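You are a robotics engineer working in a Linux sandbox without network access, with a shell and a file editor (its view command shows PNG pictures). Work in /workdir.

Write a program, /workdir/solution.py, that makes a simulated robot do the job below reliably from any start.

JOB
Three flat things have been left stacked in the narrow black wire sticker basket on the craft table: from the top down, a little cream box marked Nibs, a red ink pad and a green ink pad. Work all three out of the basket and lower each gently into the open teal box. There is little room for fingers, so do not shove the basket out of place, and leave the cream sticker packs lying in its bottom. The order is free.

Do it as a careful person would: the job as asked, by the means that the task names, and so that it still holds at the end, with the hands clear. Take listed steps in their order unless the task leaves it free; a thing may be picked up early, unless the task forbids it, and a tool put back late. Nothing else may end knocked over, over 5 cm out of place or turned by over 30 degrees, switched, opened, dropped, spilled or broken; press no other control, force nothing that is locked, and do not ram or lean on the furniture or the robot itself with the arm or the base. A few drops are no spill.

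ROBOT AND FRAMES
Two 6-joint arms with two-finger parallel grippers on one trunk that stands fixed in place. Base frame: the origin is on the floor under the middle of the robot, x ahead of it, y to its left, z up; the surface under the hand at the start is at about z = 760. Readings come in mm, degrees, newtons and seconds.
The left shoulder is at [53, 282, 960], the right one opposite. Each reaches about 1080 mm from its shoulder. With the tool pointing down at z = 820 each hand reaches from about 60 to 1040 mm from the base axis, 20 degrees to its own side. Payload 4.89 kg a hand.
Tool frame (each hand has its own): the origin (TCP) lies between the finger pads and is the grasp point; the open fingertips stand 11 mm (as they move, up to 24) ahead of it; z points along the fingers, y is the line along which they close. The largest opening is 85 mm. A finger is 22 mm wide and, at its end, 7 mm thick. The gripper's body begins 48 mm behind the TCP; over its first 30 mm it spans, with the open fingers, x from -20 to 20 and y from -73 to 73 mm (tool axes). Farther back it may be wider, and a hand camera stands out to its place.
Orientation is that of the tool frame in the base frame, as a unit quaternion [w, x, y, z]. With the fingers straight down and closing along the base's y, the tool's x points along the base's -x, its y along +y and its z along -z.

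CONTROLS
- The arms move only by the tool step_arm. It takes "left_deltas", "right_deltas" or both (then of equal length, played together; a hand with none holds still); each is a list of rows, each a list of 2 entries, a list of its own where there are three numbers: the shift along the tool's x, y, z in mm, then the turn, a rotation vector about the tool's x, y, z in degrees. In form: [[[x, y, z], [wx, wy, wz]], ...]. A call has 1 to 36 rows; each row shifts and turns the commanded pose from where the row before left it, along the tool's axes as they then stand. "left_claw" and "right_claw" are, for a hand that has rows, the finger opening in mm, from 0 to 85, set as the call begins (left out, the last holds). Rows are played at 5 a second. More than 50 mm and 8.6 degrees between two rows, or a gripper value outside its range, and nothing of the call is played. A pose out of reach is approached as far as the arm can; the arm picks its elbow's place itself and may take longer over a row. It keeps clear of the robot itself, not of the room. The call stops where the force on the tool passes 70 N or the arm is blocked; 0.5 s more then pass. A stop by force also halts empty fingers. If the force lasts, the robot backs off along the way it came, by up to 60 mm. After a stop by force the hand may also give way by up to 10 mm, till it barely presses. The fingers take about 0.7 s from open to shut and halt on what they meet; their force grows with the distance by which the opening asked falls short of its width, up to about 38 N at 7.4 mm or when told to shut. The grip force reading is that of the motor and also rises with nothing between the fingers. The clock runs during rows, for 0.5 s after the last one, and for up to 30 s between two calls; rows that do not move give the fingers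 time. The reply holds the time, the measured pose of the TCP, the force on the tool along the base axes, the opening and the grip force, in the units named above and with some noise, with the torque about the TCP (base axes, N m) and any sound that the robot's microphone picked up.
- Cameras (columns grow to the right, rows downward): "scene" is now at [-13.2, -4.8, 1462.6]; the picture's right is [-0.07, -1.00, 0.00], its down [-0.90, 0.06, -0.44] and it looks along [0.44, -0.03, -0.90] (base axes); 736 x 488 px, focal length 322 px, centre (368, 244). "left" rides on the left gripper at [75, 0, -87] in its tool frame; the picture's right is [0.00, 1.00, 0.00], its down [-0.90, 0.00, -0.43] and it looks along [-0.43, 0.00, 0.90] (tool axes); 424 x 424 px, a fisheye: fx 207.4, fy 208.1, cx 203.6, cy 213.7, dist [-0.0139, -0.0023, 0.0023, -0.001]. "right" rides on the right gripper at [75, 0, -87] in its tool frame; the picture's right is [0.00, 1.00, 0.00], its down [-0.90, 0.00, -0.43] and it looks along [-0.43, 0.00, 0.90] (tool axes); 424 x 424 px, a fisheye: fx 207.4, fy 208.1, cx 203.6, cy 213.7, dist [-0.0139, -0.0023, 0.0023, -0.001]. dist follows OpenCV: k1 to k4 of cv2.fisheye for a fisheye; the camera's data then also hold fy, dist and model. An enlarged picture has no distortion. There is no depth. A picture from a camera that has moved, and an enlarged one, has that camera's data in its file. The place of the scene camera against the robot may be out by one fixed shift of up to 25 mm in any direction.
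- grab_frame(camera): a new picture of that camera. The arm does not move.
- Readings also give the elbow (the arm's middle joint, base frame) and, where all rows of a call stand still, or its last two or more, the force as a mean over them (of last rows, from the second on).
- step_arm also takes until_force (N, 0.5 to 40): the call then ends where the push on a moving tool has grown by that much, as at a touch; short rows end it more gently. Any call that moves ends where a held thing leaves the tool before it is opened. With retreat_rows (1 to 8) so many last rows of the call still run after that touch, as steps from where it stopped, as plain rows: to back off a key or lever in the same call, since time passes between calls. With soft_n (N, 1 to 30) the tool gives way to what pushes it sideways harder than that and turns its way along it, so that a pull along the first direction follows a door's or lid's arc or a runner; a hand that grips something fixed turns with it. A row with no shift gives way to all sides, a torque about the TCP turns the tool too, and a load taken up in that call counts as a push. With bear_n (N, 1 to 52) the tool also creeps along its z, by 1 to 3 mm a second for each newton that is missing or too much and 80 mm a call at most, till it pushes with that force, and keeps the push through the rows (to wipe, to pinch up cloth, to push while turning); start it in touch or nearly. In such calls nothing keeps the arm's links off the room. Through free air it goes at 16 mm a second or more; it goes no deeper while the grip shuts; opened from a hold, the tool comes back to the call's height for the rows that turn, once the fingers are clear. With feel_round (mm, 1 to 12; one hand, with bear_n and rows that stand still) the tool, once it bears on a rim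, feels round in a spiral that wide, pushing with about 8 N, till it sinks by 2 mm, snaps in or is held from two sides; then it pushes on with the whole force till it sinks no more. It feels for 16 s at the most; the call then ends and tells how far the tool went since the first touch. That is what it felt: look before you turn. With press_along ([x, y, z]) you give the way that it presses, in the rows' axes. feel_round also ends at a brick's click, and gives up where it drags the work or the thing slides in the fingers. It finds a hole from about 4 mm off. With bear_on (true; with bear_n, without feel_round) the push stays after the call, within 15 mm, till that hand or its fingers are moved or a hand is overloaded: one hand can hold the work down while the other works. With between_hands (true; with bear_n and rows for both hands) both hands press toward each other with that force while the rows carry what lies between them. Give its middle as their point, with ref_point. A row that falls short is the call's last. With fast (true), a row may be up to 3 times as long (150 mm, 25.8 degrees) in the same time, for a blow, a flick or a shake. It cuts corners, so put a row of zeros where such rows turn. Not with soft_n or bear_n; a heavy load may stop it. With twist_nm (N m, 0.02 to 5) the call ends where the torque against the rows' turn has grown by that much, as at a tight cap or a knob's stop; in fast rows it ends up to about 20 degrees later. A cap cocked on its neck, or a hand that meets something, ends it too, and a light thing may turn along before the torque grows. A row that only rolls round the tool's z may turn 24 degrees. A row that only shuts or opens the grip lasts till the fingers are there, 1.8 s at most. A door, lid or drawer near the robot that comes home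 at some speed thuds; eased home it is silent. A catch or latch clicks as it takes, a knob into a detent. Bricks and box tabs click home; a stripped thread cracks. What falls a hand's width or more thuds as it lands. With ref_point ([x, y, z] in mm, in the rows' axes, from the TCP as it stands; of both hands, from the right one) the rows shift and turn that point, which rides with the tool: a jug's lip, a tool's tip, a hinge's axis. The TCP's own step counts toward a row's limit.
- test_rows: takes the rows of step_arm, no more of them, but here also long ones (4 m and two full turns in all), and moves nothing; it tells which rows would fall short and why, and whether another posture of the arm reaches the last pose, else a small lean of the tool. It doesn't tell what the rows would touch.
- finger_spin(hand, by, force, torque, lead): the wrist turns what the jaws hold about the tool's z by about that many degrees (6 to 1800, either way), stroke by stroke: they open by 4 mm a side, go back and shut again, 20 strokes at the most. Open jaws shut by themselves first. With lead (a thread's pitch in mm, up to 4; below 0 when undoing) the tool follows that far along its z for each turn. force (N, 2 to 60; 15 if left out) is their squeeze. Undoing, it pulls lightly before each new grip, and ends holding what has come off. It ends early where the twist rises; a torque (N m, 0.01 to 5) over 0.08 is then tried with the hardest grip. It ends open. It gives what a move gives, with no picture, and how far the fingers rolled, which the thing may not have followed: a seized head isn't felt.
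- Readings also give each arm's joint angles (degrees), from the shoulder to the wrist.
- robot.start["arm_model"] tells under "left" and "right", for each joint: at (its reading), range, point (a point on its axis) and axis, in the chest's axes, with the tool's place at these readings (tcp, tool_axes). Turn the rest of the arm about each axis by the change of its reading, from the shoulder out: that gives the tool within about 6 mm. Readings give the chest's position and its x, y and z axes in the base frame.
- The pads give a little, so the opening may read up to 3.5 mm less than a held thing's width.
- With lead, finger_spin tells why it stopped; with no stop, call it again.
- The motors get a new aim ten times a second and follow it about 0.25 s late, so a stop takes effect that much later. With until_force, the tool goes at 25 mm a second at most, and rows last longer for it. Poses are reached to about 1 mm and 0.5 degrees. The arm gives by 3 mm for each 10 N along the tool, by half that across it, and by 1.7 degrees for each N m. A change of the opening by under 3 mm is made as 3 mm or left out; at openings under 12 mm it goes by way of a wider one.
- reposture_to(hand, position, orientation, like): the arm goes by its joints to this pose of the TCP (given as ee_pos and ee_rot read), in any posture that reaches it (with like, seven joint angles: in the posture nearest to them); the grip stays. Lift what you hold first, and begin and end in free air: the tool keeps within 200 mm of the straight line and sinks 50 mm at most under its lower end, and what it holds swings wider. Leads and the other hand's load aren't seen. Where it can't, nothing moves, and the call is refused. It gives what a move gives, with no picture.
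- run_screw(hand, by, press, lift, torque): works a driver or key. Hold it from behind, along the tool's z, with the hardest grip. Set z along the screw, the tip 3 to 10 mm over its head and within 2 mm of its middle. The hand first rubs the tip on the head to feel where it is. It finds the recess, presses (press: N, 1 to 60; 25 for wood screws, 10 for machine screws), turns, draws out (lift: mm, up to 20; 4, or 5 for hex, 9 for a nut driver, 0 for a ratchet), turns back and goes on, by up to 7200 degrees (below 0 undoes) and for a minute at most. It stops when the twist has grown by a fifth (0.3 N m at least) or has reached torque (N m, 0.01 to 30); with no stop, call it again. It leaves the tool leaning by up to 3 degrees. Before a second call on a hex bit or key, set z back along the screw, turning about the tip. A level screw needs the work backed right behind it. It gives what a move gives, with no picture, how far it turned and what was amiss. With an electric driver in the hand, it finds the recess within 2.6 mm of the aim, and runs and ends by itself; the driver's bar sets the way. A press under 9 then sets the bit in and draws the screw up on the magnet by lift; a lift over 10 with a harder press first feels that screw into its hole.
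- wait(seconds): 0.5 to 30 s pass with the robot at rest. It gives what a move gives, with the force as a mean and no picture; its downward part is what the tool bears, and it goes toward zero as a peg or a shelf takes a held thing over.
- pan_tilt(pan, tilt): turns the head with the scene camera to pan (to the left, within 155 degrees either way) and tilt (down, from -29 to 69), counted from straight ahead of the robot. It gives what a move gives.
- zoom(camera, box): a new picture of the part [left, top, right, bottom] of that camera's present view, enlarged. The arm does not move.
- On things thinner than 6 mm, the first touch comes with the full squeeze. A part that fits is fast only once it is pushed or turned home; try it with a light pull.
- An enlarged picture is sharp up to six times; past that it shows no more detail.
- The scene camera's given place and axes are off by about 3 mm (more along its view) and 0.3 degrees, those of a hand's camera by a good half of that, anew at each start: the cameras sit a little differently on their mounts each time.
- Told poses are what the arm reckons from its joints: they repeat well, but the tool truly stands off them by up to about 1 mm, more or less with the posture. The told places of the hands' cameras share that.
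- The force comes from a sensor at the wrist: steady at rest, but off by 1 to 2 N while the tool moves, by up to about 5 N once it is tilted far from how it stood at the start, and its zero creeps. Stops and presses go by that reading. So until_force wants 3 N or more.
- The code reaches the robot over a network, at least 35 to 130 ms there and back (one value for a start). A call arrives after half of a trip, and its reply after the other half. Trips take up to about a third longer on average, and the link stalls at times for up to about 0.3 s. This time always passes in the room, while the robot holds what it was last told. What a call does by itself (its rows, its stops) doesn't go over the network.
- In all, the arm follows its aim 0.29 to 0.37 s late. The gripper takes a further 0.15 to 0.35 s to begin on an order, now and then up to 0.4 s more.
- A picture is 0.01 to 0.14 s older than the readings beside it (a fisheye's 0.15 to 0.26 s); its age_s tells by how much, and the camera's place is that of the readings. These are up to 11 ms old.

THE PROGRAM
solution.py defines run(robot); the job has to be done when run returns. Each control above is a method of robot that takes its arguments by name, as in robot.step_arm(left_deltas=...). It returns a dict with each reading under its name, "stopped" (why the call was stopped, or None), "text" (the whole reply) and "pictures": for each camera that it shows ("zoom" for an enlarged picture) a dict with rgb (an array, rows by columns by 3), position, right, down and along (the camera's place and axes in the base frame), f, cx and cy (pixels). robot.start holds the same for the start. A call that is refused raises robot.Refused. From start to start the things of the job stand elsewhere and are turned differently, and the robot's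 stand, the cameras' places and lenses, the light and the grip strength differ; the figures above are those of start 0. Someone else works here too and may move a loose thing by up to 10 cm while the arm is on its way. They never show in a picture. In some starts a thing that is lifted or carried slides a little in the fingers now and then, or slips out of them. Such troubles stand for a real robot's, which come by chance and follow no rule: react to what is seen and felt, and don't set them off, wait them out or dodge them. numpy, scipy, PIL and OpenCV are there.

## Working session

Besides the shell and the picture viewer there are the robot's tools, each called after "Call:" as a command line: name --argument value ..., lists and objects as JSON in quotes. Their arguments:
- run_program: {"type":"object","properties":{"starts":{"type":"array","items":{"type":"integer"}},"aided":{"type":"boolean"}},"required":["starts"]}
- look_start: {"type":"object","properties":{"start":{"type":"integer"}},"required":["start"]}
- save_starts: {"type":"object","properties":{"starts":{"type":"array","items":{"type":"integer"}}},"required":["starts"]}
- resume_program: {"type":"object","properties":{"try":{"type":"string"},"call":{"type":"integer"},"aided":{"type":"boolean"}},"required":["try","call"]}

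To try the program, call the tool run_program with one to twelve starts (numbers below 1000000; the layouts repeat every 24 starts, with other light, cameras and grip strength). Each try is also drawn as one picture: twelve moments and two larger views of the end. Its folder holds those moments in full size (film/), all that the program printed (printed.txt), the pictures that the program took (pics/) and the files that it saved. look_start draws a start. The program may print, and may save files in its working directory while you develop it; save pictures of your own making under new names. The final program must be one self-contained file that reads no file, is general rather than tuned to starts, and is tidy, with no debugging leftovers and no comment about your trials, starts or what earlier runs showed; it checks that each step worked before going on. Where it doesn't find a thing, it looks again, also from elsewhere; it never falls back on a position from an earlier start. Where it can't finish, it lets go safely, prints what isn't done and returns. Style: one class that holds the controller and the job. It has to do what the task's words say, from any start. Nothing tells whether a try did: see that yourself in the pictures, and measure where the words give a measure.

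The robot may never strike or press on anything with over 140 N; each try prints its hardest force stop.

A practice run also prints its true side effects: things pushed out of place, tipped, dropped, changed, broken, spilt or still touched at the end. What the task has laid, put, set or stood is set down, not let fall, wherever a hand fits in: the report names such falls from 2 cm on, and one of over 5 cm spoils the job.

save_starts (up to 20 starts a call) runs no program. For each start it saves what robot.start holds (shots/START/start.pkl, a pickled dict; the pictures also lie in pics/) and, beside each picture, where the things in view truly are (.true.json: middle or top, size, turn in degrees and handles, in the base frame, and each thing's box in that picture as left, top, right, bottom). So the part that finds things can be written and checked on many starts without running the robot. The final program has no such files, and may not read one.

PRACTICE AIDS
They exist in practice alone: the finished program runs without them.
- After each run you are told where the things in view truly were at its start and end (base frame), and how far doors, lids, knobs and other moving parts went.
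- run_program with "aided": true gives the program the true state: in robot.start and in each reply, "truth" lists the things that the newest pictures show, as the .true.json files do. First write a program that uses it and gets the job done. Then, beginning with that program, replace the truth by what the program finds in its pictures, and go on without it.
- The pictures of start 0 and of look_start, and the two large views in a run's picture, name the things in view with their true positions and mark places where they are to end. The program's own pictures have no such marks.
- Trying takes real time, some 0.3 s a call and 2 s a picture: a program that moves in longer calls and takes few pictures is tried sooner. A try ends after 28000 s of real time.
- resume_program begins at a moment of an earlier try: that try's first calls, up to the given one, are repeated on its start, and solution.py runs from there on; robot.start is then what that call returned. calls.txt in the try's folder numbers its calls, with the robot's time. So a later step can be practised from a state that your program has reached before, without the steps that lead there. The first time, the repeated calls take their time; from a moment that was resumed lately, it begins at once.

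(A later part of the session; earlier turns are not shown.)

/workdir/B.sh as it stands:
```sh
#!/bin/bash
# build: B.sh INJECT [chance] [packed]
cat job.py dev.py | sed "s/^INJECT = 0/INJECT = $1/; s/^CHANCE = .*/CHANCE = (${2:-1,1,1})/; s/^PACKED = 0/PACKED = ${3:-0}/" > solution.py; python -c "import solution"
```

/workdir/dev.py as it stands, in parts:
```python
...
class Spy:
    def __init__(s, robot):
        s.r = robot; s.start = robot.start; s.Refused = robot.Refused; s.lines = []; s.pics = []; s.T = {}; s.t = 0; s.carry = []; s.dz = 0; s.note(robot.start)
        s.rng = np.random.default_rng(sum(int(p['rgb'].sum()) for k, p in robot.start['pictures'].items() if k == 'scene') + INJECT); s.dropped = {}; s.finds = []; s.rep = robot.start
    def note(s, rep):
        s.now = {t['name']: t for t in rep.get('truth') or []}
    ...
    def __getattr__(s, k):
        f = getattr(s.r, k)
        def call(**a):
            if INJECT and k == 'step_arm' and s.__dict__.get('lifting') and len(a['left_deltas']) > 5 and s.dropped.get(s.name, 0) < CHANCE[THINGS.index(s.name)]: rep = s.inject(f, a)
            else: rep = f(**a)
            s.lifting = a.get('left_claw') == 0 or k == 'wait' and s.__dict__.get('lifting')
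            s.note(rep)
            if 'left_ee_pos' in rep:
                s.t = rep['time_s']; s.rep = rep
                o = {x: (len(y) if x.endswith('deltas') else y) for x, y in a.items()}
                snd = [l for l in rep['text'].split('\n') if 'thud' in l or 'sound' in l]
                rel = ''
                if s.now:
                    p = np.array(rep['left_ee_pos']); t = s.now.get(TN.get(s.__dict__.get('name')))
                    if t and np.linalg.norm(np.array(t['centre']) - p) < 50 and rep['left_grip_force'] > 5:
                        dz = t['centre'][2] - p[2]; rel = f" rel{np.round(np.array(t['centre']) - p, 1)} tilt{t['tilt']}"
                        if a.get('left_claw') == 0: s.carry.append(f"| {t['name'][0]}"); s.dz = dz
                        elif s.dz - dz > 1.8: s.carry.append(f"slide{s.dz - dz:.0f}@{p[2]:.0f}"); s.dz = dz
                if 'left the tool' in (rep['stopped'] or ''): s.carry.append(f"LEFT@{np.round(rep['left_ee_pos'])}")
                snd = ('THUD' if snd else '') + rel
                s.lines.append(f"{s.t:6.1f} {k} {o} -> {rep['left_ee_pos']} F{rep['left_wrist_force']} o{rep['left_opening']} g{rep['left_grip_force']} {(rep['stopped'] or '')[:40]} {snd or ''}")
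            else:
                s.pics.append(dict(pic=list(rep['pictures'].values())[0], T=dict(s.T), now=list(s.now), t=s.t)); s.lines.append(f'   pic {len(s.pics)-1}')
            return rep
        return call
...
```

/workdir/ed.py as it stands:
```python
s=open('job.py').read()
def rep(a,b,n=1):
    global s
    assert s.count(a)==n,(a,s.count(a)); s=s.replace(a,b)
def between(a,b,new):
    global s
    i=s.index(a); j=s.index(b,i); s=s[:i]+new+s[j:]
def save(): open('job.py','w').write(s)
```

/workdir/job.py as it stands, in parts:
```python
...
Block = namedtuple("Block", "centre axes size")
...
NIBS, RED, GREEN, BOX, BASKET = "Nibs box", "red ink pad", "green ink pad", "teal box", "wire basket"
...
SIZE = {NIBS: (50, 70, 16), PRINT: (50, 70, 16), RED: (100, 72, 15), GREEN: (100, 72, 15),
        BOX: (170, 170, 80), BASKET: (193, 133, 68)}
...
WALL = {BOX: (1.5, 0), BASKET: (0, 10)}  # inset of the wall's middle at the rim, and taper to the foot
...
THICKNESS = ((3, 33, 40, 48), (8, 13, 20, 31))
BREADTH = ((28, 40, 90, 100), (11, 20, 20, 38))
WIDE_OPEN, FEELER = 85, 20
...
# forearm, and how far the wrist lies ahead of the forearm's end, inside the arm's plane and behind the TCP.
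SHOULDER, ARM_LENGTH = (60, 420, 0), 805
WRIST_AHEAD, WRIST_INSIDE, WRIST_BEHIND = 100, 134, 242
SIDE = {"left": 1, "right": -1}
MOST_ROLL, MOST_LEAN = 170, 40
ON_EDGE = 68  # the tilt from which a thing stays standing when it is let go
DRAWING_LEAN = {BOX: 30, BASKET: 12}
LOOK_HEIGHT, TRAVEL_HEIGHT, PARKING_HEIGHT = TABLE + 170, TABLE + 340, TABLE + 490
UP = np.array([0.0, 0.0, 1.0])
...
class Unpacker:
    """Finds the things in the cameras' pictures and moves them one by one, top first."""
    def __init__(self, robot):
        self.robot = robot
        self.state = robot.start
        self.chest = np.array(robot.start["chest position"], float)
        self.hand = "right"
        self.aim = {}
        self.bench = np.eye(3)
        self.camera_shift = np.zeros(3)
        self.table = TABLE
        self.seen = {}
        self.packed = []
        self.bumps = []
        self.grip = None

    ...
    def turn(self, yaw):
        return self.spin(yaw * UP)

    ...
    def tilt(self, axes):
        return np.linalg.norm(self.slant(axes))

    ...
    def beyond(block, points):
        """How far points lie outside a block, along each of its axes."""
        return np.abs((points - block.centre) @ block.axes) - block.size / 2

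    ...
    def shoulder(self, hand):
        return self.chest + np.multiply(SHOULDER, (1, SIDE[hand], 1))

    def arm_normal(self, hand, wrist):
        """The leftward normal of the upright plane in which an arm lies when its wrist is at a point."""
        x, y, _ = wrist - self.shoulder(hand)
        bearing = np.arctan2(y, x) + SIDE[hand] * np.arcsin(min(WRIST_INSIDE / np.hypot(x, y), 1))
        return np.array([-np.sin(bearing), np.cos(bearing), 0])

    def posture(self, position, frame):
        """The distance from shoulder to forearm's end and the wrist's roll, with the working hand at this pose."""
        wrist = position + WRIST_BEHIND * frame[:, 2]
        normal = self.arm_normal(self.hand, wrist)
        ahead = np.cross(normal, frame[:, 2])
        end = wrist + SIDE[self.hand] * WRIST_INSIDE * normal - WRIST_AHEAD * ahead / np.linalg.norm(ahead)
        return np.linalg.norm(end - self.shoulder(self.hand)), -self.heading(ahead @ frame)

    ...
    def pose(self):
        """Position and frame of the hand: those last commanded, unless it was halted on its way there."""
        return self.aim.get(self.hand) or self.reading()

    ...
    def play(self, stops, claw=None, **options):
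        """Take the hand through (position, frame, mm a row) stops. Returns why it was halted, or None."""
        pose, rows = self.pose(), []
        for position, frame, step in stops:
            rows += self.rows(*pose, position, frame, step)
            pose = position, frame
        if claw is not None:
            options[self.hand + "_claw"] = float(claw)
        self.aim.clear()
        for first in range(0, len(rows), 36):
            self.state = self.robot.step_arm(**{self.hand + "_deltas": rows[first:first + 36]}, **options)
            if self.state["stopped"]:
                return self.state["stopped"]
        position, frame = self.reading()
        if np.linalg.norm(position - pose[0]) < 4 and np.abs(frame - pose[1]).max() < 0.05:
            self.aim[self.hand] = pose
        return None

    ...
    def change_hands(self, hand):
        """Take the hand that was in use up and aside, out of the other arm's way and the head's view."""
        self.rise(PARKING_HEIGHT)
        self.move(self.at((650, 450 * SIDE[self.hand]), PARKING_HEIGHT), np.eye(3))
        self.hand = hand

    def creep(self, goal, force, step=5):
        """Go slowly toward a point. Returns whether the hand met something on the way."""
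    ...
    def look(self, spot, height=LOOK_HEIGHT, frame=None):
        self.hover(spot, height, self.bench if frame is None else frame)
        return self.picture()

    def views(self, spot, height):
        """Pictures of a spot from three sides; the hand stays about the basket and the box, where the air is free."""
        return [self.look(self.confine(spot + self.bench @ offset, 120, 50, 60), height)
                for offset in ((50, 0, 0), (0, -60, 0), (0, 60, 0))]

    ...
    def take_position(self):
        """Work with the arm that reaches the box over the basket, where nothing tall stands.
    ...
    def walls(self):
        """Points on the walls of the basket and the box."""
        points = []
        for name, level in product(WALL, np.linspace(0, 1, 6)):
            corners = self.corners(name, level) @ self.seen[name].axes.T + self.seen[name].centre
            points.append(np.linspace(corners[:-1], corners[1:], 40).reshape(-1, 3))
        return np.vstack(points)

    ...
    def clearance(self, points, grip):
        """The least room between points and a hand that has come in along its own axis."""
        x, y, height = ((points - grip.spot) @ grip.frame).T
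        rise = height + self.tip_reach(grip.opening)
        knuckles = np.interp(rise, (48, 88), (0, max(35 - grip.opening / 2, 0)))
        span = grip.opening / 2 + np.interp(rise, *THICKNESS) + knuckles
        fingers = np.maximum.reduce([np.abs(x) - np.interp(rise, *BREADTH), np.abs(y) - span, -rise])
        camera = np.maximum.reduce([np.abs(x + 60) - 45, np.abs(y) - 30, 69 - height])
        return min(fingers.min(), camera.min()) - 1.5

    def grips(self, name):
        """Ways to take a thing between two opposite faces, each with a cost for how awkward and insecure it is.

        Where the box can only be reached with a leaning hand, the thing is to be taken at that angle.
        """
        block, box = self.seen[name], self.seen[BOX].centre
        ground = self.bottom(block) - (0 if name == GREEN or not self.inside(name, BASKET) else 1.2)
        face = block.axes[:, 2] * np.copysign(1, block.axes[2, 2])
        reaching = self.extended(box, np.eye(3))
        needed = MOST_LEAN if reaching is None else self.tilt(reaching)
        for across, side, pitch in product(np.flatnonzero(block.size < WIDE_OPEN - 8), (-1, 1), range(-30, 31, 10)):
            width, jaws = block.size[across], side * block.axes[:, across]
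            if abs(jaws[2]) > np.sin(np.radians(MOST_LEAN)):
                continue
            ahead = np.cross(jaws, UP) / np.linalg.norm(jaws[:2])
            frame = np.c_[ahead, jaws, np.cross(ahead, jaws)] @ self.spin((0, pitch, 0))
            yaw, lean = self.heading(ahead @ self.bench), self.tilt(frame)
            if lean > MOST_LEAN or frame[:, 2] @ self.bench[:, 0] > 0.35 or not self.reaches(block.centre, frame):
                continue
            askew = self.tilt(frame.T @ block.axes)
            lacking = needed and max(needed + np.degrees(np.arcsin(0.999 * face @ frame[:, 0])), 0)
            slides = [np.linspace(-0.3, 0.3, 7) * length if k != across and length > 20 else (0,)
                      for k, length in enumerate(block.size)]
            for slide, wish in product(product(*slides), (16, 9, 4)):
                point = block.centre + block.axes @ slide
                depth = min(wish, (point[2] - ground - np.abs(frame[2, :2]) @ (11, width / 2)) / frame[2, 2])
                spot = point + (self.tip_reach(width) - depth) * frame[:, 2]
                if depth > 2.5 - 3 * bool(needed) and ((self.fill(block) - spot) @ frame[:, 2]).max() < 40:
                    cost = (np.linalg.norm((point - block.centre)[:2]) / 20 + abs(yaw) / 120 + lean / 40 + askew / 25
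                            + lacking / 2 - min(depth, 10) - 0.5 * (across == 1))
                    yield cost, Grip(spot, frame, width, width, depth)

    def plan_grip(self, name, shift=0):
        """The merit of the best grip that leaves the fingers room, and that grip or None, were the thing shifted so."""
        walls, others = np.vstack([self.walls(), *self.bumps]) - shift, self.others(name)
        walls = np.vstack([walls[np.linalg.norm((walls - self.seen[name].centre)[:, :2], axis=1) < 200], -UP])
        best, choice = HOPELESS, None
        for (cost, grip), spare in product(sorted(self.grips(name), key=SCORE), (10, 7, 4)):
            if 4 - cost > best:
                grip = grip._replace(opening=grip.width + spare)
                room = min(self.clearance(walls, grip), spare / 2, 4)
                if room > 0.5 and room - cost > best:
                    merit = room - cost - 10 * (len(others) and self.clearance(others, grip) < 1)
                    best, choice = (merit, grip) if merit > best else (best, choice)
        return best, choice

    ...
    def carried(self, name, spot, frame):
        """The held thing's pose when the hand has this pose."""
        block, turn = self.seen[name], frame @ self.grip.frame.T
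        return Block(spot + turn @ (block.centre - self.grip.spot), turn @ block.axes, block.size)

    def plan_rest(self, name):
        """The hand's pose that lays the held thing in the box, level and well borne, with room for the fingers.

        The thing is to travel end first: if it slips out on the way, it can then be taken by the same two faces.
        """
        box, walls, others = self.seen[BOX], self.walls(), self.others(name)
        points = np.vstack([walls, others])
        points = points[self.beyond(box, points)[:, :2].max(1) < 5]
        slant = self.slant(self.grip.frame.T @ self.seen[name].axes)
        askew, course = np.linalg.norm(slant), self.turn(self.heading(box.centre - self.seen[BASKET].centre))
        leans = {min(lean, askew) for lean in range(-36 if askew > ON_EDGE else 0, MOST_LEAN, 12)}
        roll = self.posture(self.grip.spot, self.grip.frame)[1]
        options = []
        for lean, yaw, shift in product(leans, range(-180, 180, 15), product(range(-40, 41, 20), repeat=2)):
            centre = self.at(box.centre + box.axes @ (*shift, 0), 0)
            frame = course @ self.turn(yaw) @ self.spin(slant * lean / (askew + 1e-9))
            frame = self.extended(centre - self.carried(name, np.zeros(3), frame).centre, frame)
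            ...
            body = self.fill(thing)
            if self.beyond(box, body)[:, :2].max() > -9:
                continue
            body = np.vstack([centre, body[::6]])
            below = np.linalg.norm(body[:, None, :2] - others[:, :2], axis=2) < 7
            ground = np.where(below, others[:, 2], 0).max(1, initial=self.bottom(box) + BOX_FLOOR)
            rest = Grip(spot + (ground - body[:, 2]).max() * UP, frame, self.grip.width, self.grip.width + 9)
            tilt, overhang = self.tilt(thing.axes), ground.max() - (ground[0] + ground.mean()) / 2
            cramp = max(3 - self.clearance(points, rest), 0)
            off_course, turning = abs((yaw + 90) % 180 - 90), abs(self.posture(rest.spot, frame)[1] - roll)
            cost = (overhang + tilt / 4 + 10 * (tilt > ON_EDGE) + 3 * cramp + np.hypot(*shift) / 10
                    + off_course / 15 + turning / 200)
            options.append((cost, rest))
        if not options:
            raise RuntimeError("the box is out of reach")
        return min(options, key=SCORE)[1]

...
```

```bash
cd /workdir && cat > e2.py <<'EOF'
exec(open('ed.py').read())
rep('''        self.aim = {}
''','''        self.aim = None
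''')
rep('self.aim.get(self.hand) or','self.aim or')
rep('self.aim.clear()','self.aim = None',2)
rep('self.aim[self.hand] = pose','self.aim = pose')
rep('''        self.hand = hand

''','''        self.hand, self.aim = hand, None

''')
save()
EOF
python e2.py; cat > t17.py <<'EOF'
# hypothetical stands: plan the whole job on true poses and measure the arm's room to the tall things
import numpy as np, itertools, time, sys
from job import *
np.set_printoptions(suppress=True,precision=0,linewidth=160)
class R: start={'chest position':[0,0,960]}
def arm(u,p,F):
    sd=SIDE[u.hand]; S=u.shoulder(u.hand); W=p+242*F[:,2]; n=u.arm_normal(u.hand,W); a=np.cross(n,F[:,2]); a/=np.linalg.norm(a)
    E=W+sd*134*n-100*a; d=np.linalg.norm(E-S); e=(E-S)/d; x=(d*d+425**2-392**2)/2/d; h=np.sqrt(max(425**2-x*x,0)); up=np.cross(e,n); 
    el=S+x*e+h*up*np.sign(up[2])
    segs=[(S-sd*138*n,el-sd*138*n,58),(el,E,42),(E+sd*15*n,E-sd*134*n,42),(E-sd*134*n,W,42),(W,p+110*F[:,2],42),(p+60*F[:,2]-55*F[:,1],p+60*F[:,2]+55*F[:,1],20),(p+95*F[:,2],p+95*F[:,2]-80*F[:,0],28)]
    return [(np.linspace(a,b,15),r) for a,b,r in segs]
ROOM=[('sage',(235,-4,864),(150,40,205),128),('thick',(280,-160,877),(140,35,235),100),('rounder',(44,-575,869),(184,249,219),90),('lever',(29,-529,1082),(30,130,230),0)]
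for stand,base in [(0,(325,125)),(0,(375,175)),(0,(375,75)),(45,(424,106)),(45,(460,70)),(45,(460,141)),(45,(495,35)),(90,(725,-25)),(90,(725,25)),(90,(675,-75)),(-45,(600,300))]:
  for off in [(25,-215),(125,-215),(85,-307),(20,-373),(125,-355)]:
    u=Unpacker(R); Rm=u.turn(stand); b=np.array([*base,0.])
    P=lambda x,y,z: b+Rm@np.array([x,y,z],float)
    u.seen={BASKET:Block(P(0,0,794),Rm,np.array(SIZE[BASKET],float)),BOX:Block(P(*off,800),u.turn(stand+20),np.array(SIZE[BOX],float))}
    room=[(n,Block(P(*c),u.turn(stand+y),np.array(s,float))) for n,c,s,y in ROOM]
    poses=[]; u.hand='left'; u.rise=lambda h:None; u.picture=lambda:None
    u.move=lambda p,F,c=None: poses.append((u.hand,'look',p,F))
    try:
        u.look(u.seen[BOX].centre,TRAVEL_HEIGHT); u.look(u.seen[BASKET].centre,TRAVEL_HEIGHT); u.take_position()
        for h in WALL: u.views(u.seen[h].centre,LOOK_HEIGHT)
        txt=''
        for name,z in ((NIBS,830),(RED,814.5),(GREEN,799.5)):
            u.seen[name]=Block(P(-5,5,z),Rm,np.array(SIZE[name],float)); t=time.time()
            m,g=u.plan_grip(name); u.grip=g; r=u.plan_rest(name); u.seen[name]=u.carried(name,r.spot,r.frame)
            poses+=[(u.hand,'grip',g.spot,g.frame),(u.hand,'rest',r.spot,r.frame)]
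            if name!=RED: txt+=f" | p{u.tilt(g.frame):.0f} d{g.depth:.1f} r{u.posture(g.spot,g.frame)[1]:.0f}>{u.posture(r.spot,r.frame)[1]:.0f} t{u.tilt(u.seen[name].axes):.0f} s{np.linalg.norm((u.seen[name].centre-u.seen[BOX].centre)[:2]):.0f} {time.time()-t:.1f}s"
    except RuntimeError as e: txt+=str(e)
    hand=u.hand; res=[]
    for h,k,p,F in poses:
        u.hand=h
        for i,(pts,r) in enumerate(arm(u,p,F)):
            for n,B in room: res.append((round(np.linalg.norm(np.maximum(u.beyond(B,pts),0),axis=1).min()-r),k,i,n))
    print(stand,base,u.seen[BOX].centre[:2],hand[0],*min(res),txt)
EOF
python t17.py
```

```text
0 (325, 125) [350. -90.] l 104 rest 2 sage  | p0 d8.0 r28>-36 t0 s0 0.2s | p0 d7.5 r28>-36 t0 s0 0.2s
0 (325, 125) [450. -90.] l 48 rest 2 sage  | p0 d8.0 r28>-19 t0 s0 0.2s | p0 d7.5 r28>-19 t0 s0 0.2s
0 (325, 125) [ 410. -182.] l 39 look 5 lever  | p0 d8.0 r28>-26 t0 s0 0.2s | p0 d7.5 r28>-26 t0 s0 0.2s
0 (325, 125) [ 345. -248.] l -20 look 5 lever  | p0 d8.0 r28>-31 t0 s0 0.2s | p0 d7.5 r28>-31 t0 s0 0.2s
0 (325, 125) [ 450. -230.] l -3 look 5 rounder  | p0 d8.0 r28>-22 t0 s0 0.2s | p0 d7.5 r28>-22 t0 s0 0.2s
0 (375, 175) [400. -40.] l 105 look 5 sage  | p0 d8.0 r18>-43 t0 s0 0.2s | p0 d7.5 r18>-43 t0 s0 0.2s
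0 (375, 175) [500. -40.] l 60 rest 2 sage  | p0 d8.0 r18>-26 t0 s0 0.2s | p0 d7.5 r18>-26 t0 s0 0.4s
0 (375, 175) [ 460. -132.] l 39 look 5 lever  | p0 d8.0 r18>-32 t0 s0 0.2s | p0 d7.5 r18>-32 t0 s0 0.2s
0 (375, 175) [ 395. -198.] l -20 look 5 lever  | p0 d8.0 r18>-36 t0 s0 0.2s | p0 d7.5 r18>-36 t0 s0 0.2s
0 (375, 175) [ 500. -180.] l -3 look 5 rounder  | p0 d8.0 r18>-27 t0 s0 0.2s | p0 d7.5 r18>-27 t0 s0 0.4s
0 (375, 75) [ 400. -140.] l 105 look 5 sage  | p0 d8.0 r31>-36 t0 s0 0.2s | p0 d7.5 r31>-36 t0 s0 0.2s
0 (375, 75) [ 500. -140.] l 47 rest 2 sage  | p0 d8.0 r31>-19 t0 s0 0.2s | p0 d7.5 r31>-19 t0 s0 0.2s
0 (375, 75) [ 460. -232.] l 39 look 5 lever  | p0 d8.0 r31>-26 t0 s0 0.2s | p0 d7.5 r31>-26 t0 s0 0.2s
0 (375, 75) [ 395. -298.] l -20 look 5 lever  | p0 d8.0 r31>-32 t0 s0 0.2s | p0 d7.5 r31>-32 t0 s0 0.2s
0 (375, 75) [ 500. -280.] l -3 look 5 rounder  | p0 d8.0 r31>-22 t0 s0 0.4s | p0 d7.5 r31>-22 t0 s0 0.2s
45 (424, 106) [594. -28.] l 38 rest 2 sage  | p0 d8.0 r70>-9 t0 s0 0.2s | p0 d7.5 r70>-9 t0 s0 0.2s
45 (424, 106) [664.  42.] l 9 rest 2 thick  | p0 d8.0 r70>6 t0 s0 0.2s | p0 d7.5 r70>6 t0 s0 0.3s
45 (424, 106) [701. -51.] l 31 rest 2 thick  | p0 d8.0 r70>-3 t0 s0 0.2s | p0 d7.5 r70>-3 t0 s0 0.2s
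45 (424, 106) [ 702. -144.] l -20 look 5 lever  | p0 d8.0 r70>-10 t0 s0 0.2s | p0 d7.5 r70>-10 t0 s0 0.3s
45 (424, 106) [763. -57.] l 6 rest 2 thick  | p0 d8.0 r70>-1 t0 s0 0.2s | p0 d7.5 r70>-1 t0 s0 0.3s
45 (460, 70) [630. -64.] l 70 rest 2 thick  | p0 d8.0 r72>-8 t0 s0 0.2s | p0 d7.5 r72>-8 t0 s0 0.2s
45 (460, 70) [700.   6.] l 5 rest 2 thick  | p0 d8.0 r72>8 t0 s0 0.2s | p0 d7.5 r72>8 t0 s0 0.2s
45 (460, 70) [737. -87.] l 29 rest 2 thick  | p0 d8.0 r72>-2 t0 s0 0.2s | p0 d7.5 r72>-2 t0 s0 0.3s
45 (460, 70) [ 738. -180.] l 13 rest 6 rounder  | p10 d6.2 r67>155 t0 s0 0.5s | p10 d5.7 r67>155 t0 s0 0.4s
45 (460, 70) [799. -93.] l -7 rest 2 thick  | p10 d6.2 r67>165 t0 s0 0.4s | p10 d5.7 r67>165 t0 s0 0.5s
45 (460, 141) [630.   7.] l 75 rest 2 sage  | p0 d8.0 r64>-13 t0 s0 0.2s | p0 d7.5 r64>-13 t0 s0 0.2s
45 (460, 141) [700.  77.] l 19 rest 2 thick  | p0 d8.0 r64>3 t0 s0 0.2s | p0 d7.5 r64>3 t0 s0 0.2s
45 (460, 141) [737. -16.] l 38 rest 2 thick  | p0 d8.0 r64>-6 t0 s0 0.2s | p0 d7.5 r64>-6 t0 s0 0.2s
45 (460, 141) [ 738. -109.] l -20 look 5 lever  | p0 d8.0 r64>-13 t0 s0 0.2s | p0 d7.5 r64>-13 t0 s0 0.2s
45 (460, 141) [799. -22.] l 12 rest 2 thick  | p0 d8.0 r64>-4 t0 s0 0.3s | p0 d7.5 r64>-4 t0 s0 0.2s
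45 (495, 35) [665. -99.] l 68 rest 2 thick  | p0 d8.0 r74>-7 t0 s0 0.2s | p0 d7.5 r74>-7 t0 s0 0.2s
45 (495, 35) [735. -29.] l 2 rest 2 thick  | p0 d8.0 r74>9 t0 s0 0.2s | p0 d7.5 r74>9 t0 s0 0.2s
45 (495, 35) [ 772. -122.] l 16 rest 2 thick  | p10 d6.2 r69>164 t0 s0 0.4s | p10 d5.7 r69>164 t0 s0 0.5s
45 (495, 35) [ 773. -215.] l 34 rest 6 lever  | p20 d4.5 r64>156 t7 s0 0.8s | p10 d5.7 r69>-159 t8 s0 0.6s
45 (495, 35) [ 834. -128.] l -6 rest 2 thick  | p20 d4.5 r64>166 t5 s0 0.8s | p10 d5.7 r69>-163 t5 s0 0.6s
90 (725, -25) [940.  -0.] r 75 grip 4 sage  | p20 d4.5 r62>169 t4 s0 0.9s | p20 d4.0 r62>169 t5 s0 1.1s
90 (725, -25) [940. 100.] r 75 grip 4 sage  | p30 d2.9 r158>7 t60 s20 1.2s | p20 d4.0 r62>-156 t12 s20 1.2s
90 (725, -25) [1032.   60.] r 75 grip 4 sage  | p30 d2.9 r158>160 t25 s20 1.3s | p20 d4.0 r62>160 t33 s28 1.0s
90 (725, -25) [1098.   -5.] r 105 look 5 sage the box is out of reach
90 (725, -25) [1080.  100.] r 136 look 5 thick the box is out of reachthe place is out of reach
90 (725, 25) [940.  50.] r 75 grip 4 sage  | p30 d2.9 r155>166 t7 s0 1.2s | p20 d4.0 r59>166 t8 s0 1.2s
90 (725, 25) [940. 150.] r 75 grip 4 sage  | p30 d2.9 r155>-10 t64 s28 1.3s | p20 d4.0 r59>5 t55 s28 1.1s
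90 (725, 25) [1032.  110.] r 103 grip 5 sage  | p30 d2.9 r155>170 t30 s57 1.2sthe box is out of reach
90 (725, 25) [1098.   45.] r 164 look 5 thick  | p30 d2.9 r155>170 t30 s57 1.2sthe box is out of reachthe place is out of reach
90 (725, 25) [1080.  150.] r 139 look 5 thick  | p30 d2.9 r155>170 t30 s57 1.2sthe box is out of reachthe place is out of reachthe place is out of reach
90 (675, -75) [890. -50.] r 105 look 5 sage  | p10 d6.2 r68>155 t0 s0 0.5s | p10 d5.7 r68>155 t0 s0 0.5s
90 (675, -75) [890.  50.] r 70 rest 5 thick  | p20 d4.5 r64>158 t4 s0 0.9s | p10 d5.7 r68>-155 t5 s0 0.7s
90 (675, -75) [982.  10.] r 75 grip 4 sage  | p30 d2.9 r161>-167 t6 s20 1.3s | p20 d4.0 r64>-167 t12 s0 1.4s
90 (675, -75) [1048.  -55.] r 75 grip 4 sage  | p30 d2.9 r161>5 t70 s20 1.3s | p20 d4.0 r64>6 t60 s28 1.3s
90 (675, -75) [1030.   50.] r 75 grip 4 sage  | p30 d2.9 r161>164 t20 s20 1.2s | p20 d4.0 r64>164 t30 s20 1.0s
-45 (600, 300) [466. 130.] l 105 look 5 sage  | p0 d8.0 r-47>-108 t0 s0 0.2s | p0 d7.5 r-47>-108 t0 s0 0.2s
-45 (600, 300) [536.  60.] l 64 look 4 thick  | p0 d8.0 r-47>-81 t0 s0 0.2s | p0 d7.5 r-47>-81 t0 s0 0.2s
-45 (600, 300) [443.  23.] l 39 look 5 lever  | p0 d8.0 r-47>-88 t0 s0 0.2s | p0 d7.5 r-47>-88 t0 s0 0.2sTraceback (most recent call last):
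  File "/workdir/t17.py", line 27, in <module>
    m,g=u.plan_grip(name); u.grip=g; r=u.plan_rest(name); u.seen[name]=u.carried(name,r.spot,r.frame)
                                       ~~~~~~~~~~~^^^^^^
  File "/workdir/job.py", line 706, in plan_rest
    slant = self.slant(self.grip.frame.T @ self.seen[name].axes)
                       ^^^^^^^^^^^^^^^
AttributeError: 'NoneType' object has no attribute 'frame'
```

```bash
cd /workdir && cat > e3.py <<'EOF'
exec(open('ed.py').read())
rep('(60, 420, 0), 805','(60, 420, 0), 810')
rep('(28, 40, 90, 100), (11, 20, 20, 38)','(28, 40, 95, 115), (11, 20, 20, 38)')
rep('''        for across, side, pitch in product(np.flatnonzero(block.size < WIDE_OPEN - 8), (-1, 1), range(-30, 31, 10)):''',
'''        pitches = {*range(-30, 31, 15), min(round(needed), 30)}
        for across, side, pitch in product(np.flatnonzero(block.size < WIDE_OPEN - 8), (-1, 1), pitches):''')
rep('> 0.35 or','> 0.3 or')
save()
EOF
python e3.py; sed -e "s/u.take_position()/u.take_position(); u.hand=sys.argv[1] if sys.argv[1:] else u.hand/" -e "s/^for stand,base in \[.*/for stand,base in eval(sys.argv[2]) if sys.argv[2:] else [(90,(725,-25)),(90,(675,-75))]:/" -e "s/(125,-355)\]/(125,-355),(39,-231)]/" t17.py > t18.py; python t18.py right "[(45,(424,106)),(45,(495,35))]" | cut -c1-90; python t18.py
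```

```text
45 (424, 106) [594. -28.] r 105 look 5 sage  | p0 d8.0 r1>-63 t0 s0 0.2s | p0 d7.5 r1>-63 
45 (424, 106) [664.  42.] r 54 look 2 lever  | p0 d8.0 r1>-42 t0 s0 0.1s | p0 d7.5 r1>-42 
45 (424, 106) [701. -51.] r 27 look 2 lever  | p0 d8.0 r1>-49 t0 s0 0.2s | p0 d7.5 r1>-49 
45 (424, 106) [ 702. -144.] r -20 look 5 lever  | p0 d8.0 r1>-54 t0 s0 0.2s | p0 d7.5 r1>-
45 (424, 106) [763. -57.] r -24 look 2 lever  | p0 d8.0 r1>-43 t0 s0 0.2s | p0 d7.5 r1>-43
45 (424, 106) [615. -30.] r 98 look 5 lever  | p0 d8.0 r1>-59 t0 s0 0.2s | p0 d7.5 r1>-59 
45 (495, 35) [665. -99.] r 105 look 5 sage  | p0 d8.0 r11>-55 t0 s0 0.2s | p0 d7.5 r11>-55
45 (495, 35) [735. -29.] r 64 look 4 thick  | p0 d8.0 r11>-35 t0 s0 0.2s | p0 d7.5 r11>-35
45 (495, 35) [ 772. -122.] r 39 look 5 lever  | p0 d8.0 r11>-42 t0 s0 0.2s | p0 d7.5 r11>-
45 (495, 35) [ 773. -215.] r -20 look 5 lever  | p0 d8.0 r11>-48 t0 s0 0.2s | p0 d7.5 r11>
45 (495, 35) [ 834. -128.] r -7 look 2 lever  | p0 d8.0 r11>-37 t0 s0 0.2s | p0 d7.5 r11>-
45 (495, 35) [ 686. -101.] r 98 look 5 lever  | p0 d8.0 r11>-51 t0 s0 0.2s | p0 d7.5 r11>-
90 (725, -25) [940.  -0.] r 92 grip 4 sage  | p20 d4.5 r158>169 t0 s0 0.9s | p15 d4.8 r64>169 t7 s0 1.0s
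90 (725, -25) [940. 100.] r 90 rest 5 thick  | p30 d2.9 r158>7 t58 s20 1.2s | p15 d4.8 r64>-156 t17 s20 1.1s
90 (725, -25) [1032.   60.] r 92 grip 4 sage  | p30 d2.9 r158>160 t20 s20 1.2s | p15 d4.8 r64>-154 t32 s20 0.9s
90 (725, -25) [1098.   -5.] r 105 look 5 sage the box is out of reach
90 (725, -25) [1080.  100.] r 136 look 5 thick the box is out of reachthe place is out of reach
90 (725, -25) [956.  14.] r 92 grip 4 sage  | p25 d3.7 r158>-158 t4 s0 1.2s | p15 d4.8 r64>-158 t10 s0 1.1s
90 (675, -75) [890. -50.] r 105 look 5 sage  | p5 d7.1 r70>156 t0 s0 0.4s | p5 d6.6 r70>156 t0 s0 0.5s
90 (675, -75) [890.  50.] r 70 rest 5 thick  | p15 d5.3 r66>-156 t4 s0 0.8s | p15 d4.8 r66>158 t3 s0 0.9s
90 (675, -75) [982.  10.] r 92 grip 4 sage  | p30 d2.9 r161>-167 t0 s0 1.2s | p15 d4.8 r66>-167 t15 s0 1.1s
90 (675, -75) [1048.  -55.] r 78 rest 6 lever  | p30 d2.9 r161>5 t65 s20 1.2s | p15 d4.8 r66>169 t30 s0 1.0s
90 (675, -75) [1030.   50.] r 92 grip 4 sage  | p30 d2.9 r161>-165 t20 s20 1.2s | p15 d4.8 r66>-166 t40 s0 0.9s
90 (675, -75) [906. -36.] r 105 look 5 sage  | p10 d6.2 r68>158 t0 s0 0.5s | p10 d5.7 r68>158 t0 s0 0.5s
```

```bash
cd /workdir && cat > e4.py <<'EOF'
exec(open('ed.py').read())
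rep('''            lacking = needed and max(needed + np.degrees(np.arcsin(0.999 * face @ frame[:, 0])), 0)
''','''            tipped = np.degrees(np.arccos(0.999 * face @ frame[:, 0])) - 90
''')
rep('''                if depth > 2.5 - 3 * bool(needed) and (''','''                lacking = needed and max(needed - tipped - (point - block.centre) @ ahead / REACH_PER_DEGREE, 0)
                if depth > 2.5 and (''')
rep('''MOST_ROLL, MOST_LEAN = 170, 40
''','''MOST_ROLL, MOST_LEAN = 172, 40
REACH_PER_DEGREE = 4  # what leaning the hand outward gains
''')
rep('''cost = (overhang + tilt / 4 + 10''','''cost = (overhang + (tilt + min(tilt, 10)) / 4 + 10''')
rep('''        Where the box can only be reached with a leaning hand, the thing is to be taken at that angle.''',
'''        Where only a leaning hand reaches the box, the thing is to be taken at that angle, or toward its near end.''')
save()
EOF
python e4.py; sed -i 's/if name!=RED: txt+=f" | p{u.tilt(g.frame):.0f}/txt+=f" | p{u.tilt(g.frame):.0f} o{np.linalg.norm((g.spot-g.frame[:,2]*(u.tip_reach(g.width)-g.depth)-P(-5,5,z))):.0f} +{g.opening-g.width:.0f}/; s/ {time.time()-t:.1f}s"/"/' t18.py;  python t18.py
```

```text
90 (725, -25) [940.  -0.] r 74 grip 4 sage  | p15 o15 +10 d5.3 r63>169 t8 s0 | p15 o20 +10 d6.1 r63>169 t5 s0 | p15 o20 +7 d4.8 r63>168 t2 s0
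90 (725, -25) [940. 100.] r 65 grip 4 sage  | p30 o21 +10 d2.9 r158>8 t60 s28 | p30 o20 +10 d3.7 r-101>-157 t0 s0 | p15 o30 +7 d4.8 r62>-156 t10 s0
90 (725, -25) [1032.   60.] r 65 grip 4 sage  | p30 o21 +10 d2.9 r158>172 t29 s57 | p30 o30 +10 d3.7 r-100>-172 t25 s28 | p15 o30 +7 d4.8 r62>-155 t30 s20
90 (725, -25) [1098.   -5.] r 65 grip 4 sage  | p30 o21 +10 d2.9 r158>167 t25 s20 | p30 o30 +10 d3.7 r-100>166 t24 s20 | p15 o30 +7 d4.8 r62>-164 t37 s28
90 (725, -25) [1080.  100.] r 136 look 5 thick  | p30 o21 +10 d2.9 r158>167 t25 s20 | p30 o30 +10 d3.7 r-100>166 t24 s20 | p15 o30 +7 d4.8 r62>-164 t37 s28the place is out of reach
90 (725, -25) [956.  14.] r 65 grip 4 sage  | p25 o0 +10 d3.7 r158>171 t0 s0 | p15 o30 +10 d6.1 r62>171 t2 s0 | p15 o30 +7 d4.8 r62>171 t2 s0
90 (675, -75) [890. -50.] r 105 look 5 sage  | p5 o0 +10 d7.1 r70>171 t0 s0 | p0 o20 +10 d8.7 r70>6 t10 s0 | p0 o20 +10 d7.5 r70>171 t0 s0
90 (675, -75) [890.  50.] r 79 rest 5 thick  | p15 o0 +10 d5.3 r66>-171 t0 s0 | p15 o0 +10 d6.1 r66>-171 t3 s20 | p15 o0 +7 d4.8 r66>-171 t0 s20
90 (675, -75) [982.  10.] r 65 grip 4 sage  | p30 o0 +10 d2.9 r161>-167 t0 s0 | p30 o0 +10 d3.7 r-98>-167 t1 s0 | p15 o30 +7 d4.8 r64>-166 t7 s0
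90 (675, -75) [1048.  -55.] r 65 grip 4 sage  | p30 o21 +10 d2.9 r160>5 t65 s40 | p30 o30 +10 d3.7 r-95>-25 t67 s40 | p15 o30 +7 d4.8 r64>6 t55 s45
90 (675, -75) [1030.   50.] r 65 grip 4 sage  | p30 o21 +10 d2.9 r160>-163 t5 s28 | p30 o30 +10 d3.7 r-95>-164 t9 s0 | p15 o30 +7 d4.8 r64>-165 t35 s20
90 (675, -75) [906. -36.] r 105 look 5 sage  | p10 o0 +10 d6.2 r68>158 t0 s0 | p10 o0 +10 d6.9 r68>-6 t20 s0 | p10 o0 +10 d5.7 r68>158 t0 s0
```

```bash
cd /workdir && cat > e5.py <<'EOF'
exec(open('ed.py').read())
rep('''        points = np.vstack([walls, others])
        points = points[self.beyond(box, points)[:, :2].max(1) < 5]
''','''        walls = walls[self.beyond(box, walls)[:, :2].max(1) < 5]
''')
rep('''            cramp = max(3 - self.clearance(points, rest), 0)
''','''            cramp = max(3 - self.clearance(walls, rest), -1.5 - self.clearance(others, rest), 0)
''')
rep('''return min(fingers.min(), camera.min()) - 1.5''','''return np.minimum(fingers, camera).min(initial=np.inf) - 1.5''')
rep('''10 * (len(others) and self.clearance(others, grip) < 1)''','''10 * (self.clearance(others, grip) < 1)''')
rep('''        walls = np.vstack([walls[np.linalg.norm((walls - self.seen[name].centre)[:, :2], axis=1) < 200], -UP])''',
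'''        walls = walls[np.linalg.norm((walls - self.seen[name].centre)[:, :2], axis=1) < 200]''')
save()
EOF
python e5.py; python t18.py | grep -v "reach" | head -9
python - <<'EOF'
s=open('/workdir/dev.py').read()
import re
s=s.replace("s.rep = robot.start\n","s.rep = robot.start; s.h = 'left'\n")
for k in ('opening','deltas','ee_pos','claw','grip_force','wrist_force'):
    s=s.replace(f"['left_{k}']",f"[s.h + '_{k}']").replace(f"get('left_{k}')",f"get(s.h + '_{k}')")
s=s.replace("""{rep[s.h + '_ee_pos']} F{rep[s.h + '_wrist_force']} o{rep[s.h + '_opening']} g{rep[s.h + '_grip_force']}""","""{rep[s.h + '_ee_pos']} F{rep[s.h + '_wrist_force']} o{rep[s.h + '_opening']} g{rep[s.h + '_grip_force']} j{rep[s.h + '_joint angles'][3]:.0f},{rep[s.h + '_joint angles'][6]:.0f}""")
s=s.replace("""        f = getattr(s.r, k)
        def call(**a):
""","""        g = getattr(s.r, k)
        def f(**a): return g(**{x.replace('left_', s.h + '_'): y for x, y in a.items()})
        def call(**a):
            if k == 'step_arm': s.h = 'left' if 'left_deltas' in a else 'right'
""")
s=s.replace("o = {x: (len(y)","o = {x.replace('right_', 'R'): (len(y)")
open('/workdir/dev.py','w').write(s)
EOF
./B.sh 0 0,0,0 0
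```

```text
90 (725, -25) [940.  -0.] r 74 grip 4 sage  | p15 o15 +10 d5.3 r63>169 t8 s0 | p15 o20 +10 d6.1 r63>169 t5 s0 | p15 o20 +7 d4.8 r63>168 t0 s0
90 (725, -25) [940. 100.] r 65 grip 4 sage  | p30 o21 +10 d2.9 r158>8 t60 s28 | p30 o20 +10 d3.7 r-101>-157 t0 s0 | p15 o30 +7 d4.8 r62>-156 t10 s0
90 (725, -25) [1032.   60.] r 65 grip 4 sage  | p30 o21 +10 d2.9 r158>172 t29 s57 | p30 o30 +10 d3.7 r-100>-171 t24 s28 | p15 o30 +7 d4.8 r62>-155 t30 s20
90 (725, -25) [1098.   -5.] r 65 grip 4 sage  | p30 o21 +10 d2.9 r158>167 t25 s20 | p30 o30 +10 d3.7 r-100>166 t24 s20 | p15 o30 +7 d4.8 r62>-164 t37 s28
90 (725, -25) [956.  14.] r 65 grip 4 sage  | p25 o0 +10 d3.7 r158>171 t0 s0 | p15 o30 +10 d6.1 r62>171 t2 s0 | p15 o30 +7 d4.8 r62>171 t2 s0
90 (675, -75) [890. -50.] r 105 look 5 sage  | p5 o0 +10 d7.1 r70>171 t0 s0 | p0 o20 +10 d8.7 r70>171 t0 s0 | p0 o20 +10 d7.5 r70>171 t0 s0
90 (675, -75) [890.  50.] r 79 rest 5 thick  | p15 o0 +10 d5.3 r66>-171 t0 s0 | p15 o0 +10 d6.1 r66>-171 t0 s0 | p15 o0 +7 d4.8 r66>-171 t0 s0
90 (675, -75) [982.  10.] r 65 grip 4 sage  | p30 o0 +10 d2.9 r161>-167 t0 s0 | p30 o0 +10 d3.7 r-98>-167 t3 s0 | p15 o30 +7 d4.8 r64>-166 t7 s0
90 (675, -75) [1048.  -55.] r 65 grip 4 sage  | p30 o21 +10 d2.9 r160>5 t65 s40 | p30 o30 +10 d3.7 r-95>-25 t67 s40 | p15 o30 +7 d4.8 r64>6 t55 s45
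```

Call:
run_program --starts '[13,20]' --aided true

```text
start 13: the program ran to its end; ended at 160 s after 108 calls; force stops 0; side effects: none; picture: runs/047_start13/film.png
truly, at the start (base frame, mm): tin of nibs middle [720.0, -30.0, 830.0], turned 180.0 degrees; open gift box middle [956.0, 14.0, 800.0], turned -91.0 degrees; red ink pad middle [720.0, -30.0, 814.0], turned -90.0 degrees; green ink pad middle [720.0, -30.0, 799.0], turned -90.0 degrees; sage notebook middle [721.0, 220.0, 864.0], turned -142.0 degrees; sage notebook middle [729.0, 210.0, 864.0], turned -142.0 degrees; sage notebook middle [736.0, 200.0, 864.0], turned -142.0 degrees; wire easel middle [728.0, 210.0, 825.0], turned -142.0 degrees; box of push pins middle [690.0, 110.0, 787.0], turned -175.0 degrees; thick notebook middle [885.0, 255.0, 877.0], turned -170.0 degrees; wire basket middle [725.0, -25.0, 795.0], turned 180.0 degrees; sticker pack middle [725.0, -25.0, 785.0], turned -180.0 degrees; sticker pack middle [725.0, -25.0, 771.0], turned 178.0 degrees
truly, at the end (base frame, mm): tin of nibs middle [956.0, 16.0, 772.0], turned -170.0 degrees; open gift box middle [957.0, 14.0, 800.0], turned -91.0 degrees; red ink pad middle [957.0, 14.0, 787.0], turned -5.0 degrees; green ink pad middle [955.0, 14.0, 802.0], turned -5.0 degrees; wire basket middle [725.0, -25.0, 795.0], turned 180.0 degrees; sticker pack middle [724.0, -25.0, 785.0], turned -180.0 degrees; sage notebook middle [736.0, 200.0, 864.0], turned -142.0 degrees; sticker pack middle [724.0, -25.0, 771.0], turned 178.0 degrees; thick notebook middle [885.0, 255.0, 877.0], turned -170.0 degrees; sage notebook middle [729.0, 210.0, 864.0], turned -142.0 degrees; sage notebook middle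 [721.0, 220.0, 864.0], turned -142.0 degrees; box of push pins middle [690.0, 110.0, 787.0], turned -175.0 degrees; wire easel middle [728.0, 210.0, 825.0], turned -142.0 degrees; corner rounder lever middle [1254.0, 4.0, 1082.0], turned to -0.0 degrees (shut 0.0, open 82.0); corner rounder ram middle [1300.0, 21.0, 987.0], slid to -0.0 (shut 0.0, open 70.0)
truly, parts that move: corner rounder lever turns from 0 (shut) to 82 (open) degrees: -0 at the start, -0 to -0 on the way, -0 at the end; corner rounder die slides from 0 (shut) to 34 (open) mm: -0 at the start, -0 to -0 on the way, -0 at the end; corner rounder ram slides from 0 (shut) to 70 (open) mm: -0 at the start, -0 to -0 on the way, -0 at the end
All three things lie in the teal box.
t 160.4 | t | r | g

start 20: the program ran to its end; ended at 142 s after 95 calls; force stops 0; side effects: none; picture: runs/047_start20/film.png
truly, at the start (base frame, mm): tin of nibs middle [417.0, 106.0, 830.0], turned 135.0 degrees; open gift box middle [709.0, -93.0, 800.0], turned -158.0 degrees; red ink pad middle [417.0, 106.0, 814.0], turned -135.0 degrees; green ink pad middle [417.0, 106.0, 799.0], turned -135.0 degrees; sage notebook middle [592.0, 257.0, 864.0], turned 173.0 degrees; sage notebook middle [593.0, 270.0, 864.0], turned 173.0 degrees; sage notebook middle [595.0, 282.0, 864.0], turned 173.0 degrees; corner rounder lever middle [819.0, -247.0, 1082.0], turned to -0.0 degrees (shut 0.0, open 82.0); thick notebook middle [735.0, 191.0, 877.0], turned 145.0 degrees; box of push pins middle [495.0, 226.0, 787.0], turned 140.0 degrees; wire easel middle [593.0, 270.0, 825.0], turned 173.0 degrees; wire basket middle [424.0, 106.0, 795.0], turned 135.0 degrees; sticker pack middle [424.0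, 106.0, 785.0], turned 135.0 degrees; sticker pack middle [424.0, 106.0, 771.0], turned 133.0 degrees; corner rounder die middle [865.0, -267.0, 872.0], slid to -0.0 (shut 0.0, open 34.0); corner rounder middle [862.0, -269.0, 869.0], turned 135.0 degrees
truly, at the end (base frame, mm): tin of nibs middle [710.0, -95.0, 772.0], turned 55.0 degrees; open gift box middle [709.0, -93.0, 800.0], turned -158.0 degrees; red ink pad middle [710.0, -94.0, 787.0], turned 145.0 degrees; green ink pad middle [710.0, -94.0, 802.0], turned 145.0 degrees; corner rounder lever middle [819.0, -247.0, 1082.0], turned to -0.0 degrees (shut 0.0, open 82.0); thick notebook middle [735.0, 191.0, 877.0], turned 145.0 degrees; corner rounder ram middle [864.0, -267.0, 987.0], slid to -0.0 (shut 0.0, open 70.0); corner rounder die middle [865.0, -267.0, 872.0], slid to -0.0 (shut 0.0, open 34.0); sage notebook middle [592.0, 257.0, 864.0], turned 173.0 degrees; corner rounder middle [862.0, -269.0, 869.0], turned 135.0 degrees; sage notebook middle [593.0, 270.0, 864.0], turned 173.0 degrees; wire basket middle [424.0, 107.0, 795.0], turned 135.0 degrees; sticker pack middle [424.0, 107.0, 785.0], turned 135.0 degrees; sage notebook middle [595.0, 282.0, 864.0], turned 173.0 degrees; eyelet setter lever middle [975.0, -417.0, 1068.0], turned to -0.0 degrees (shut 0.0, open 82.0); sticker pack middle [424.0, 107.0, 771.0], turned 133.0 degrees
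truly, parts that move: corner rounder lever turns from 0 (shut) to 82 (open) degrees: -0 at the start, -0 to -0 on the way, -0 at the end; corner rounder die slides from 0 (shut) to 34 (open) mm: -0 at the start, -0 to -0 on the way, -0 at the end; eyelet setter lever turns from 0 (shut) to 82 (open) degrees: -0 at the start, -0 to -0 on the way, -0 at the end; corner rounder ram slides from 0 (shut) to 70 (open) mm: -0 at the start, -0 to -0 on the way, -0 at the end; eyelet setter ram slides from 0 (shut) to 70 (open) mm: -0 at the start, -0 to -0 on the way, -0 at the end; eyelet setter die slides from 0 (shut) to 34 (open) mm: -0 at the start, -0 to -0 on the way, -0 at the end
All three things lie in the teal box.
t 141.5 | t slide5@810 | r | g
```

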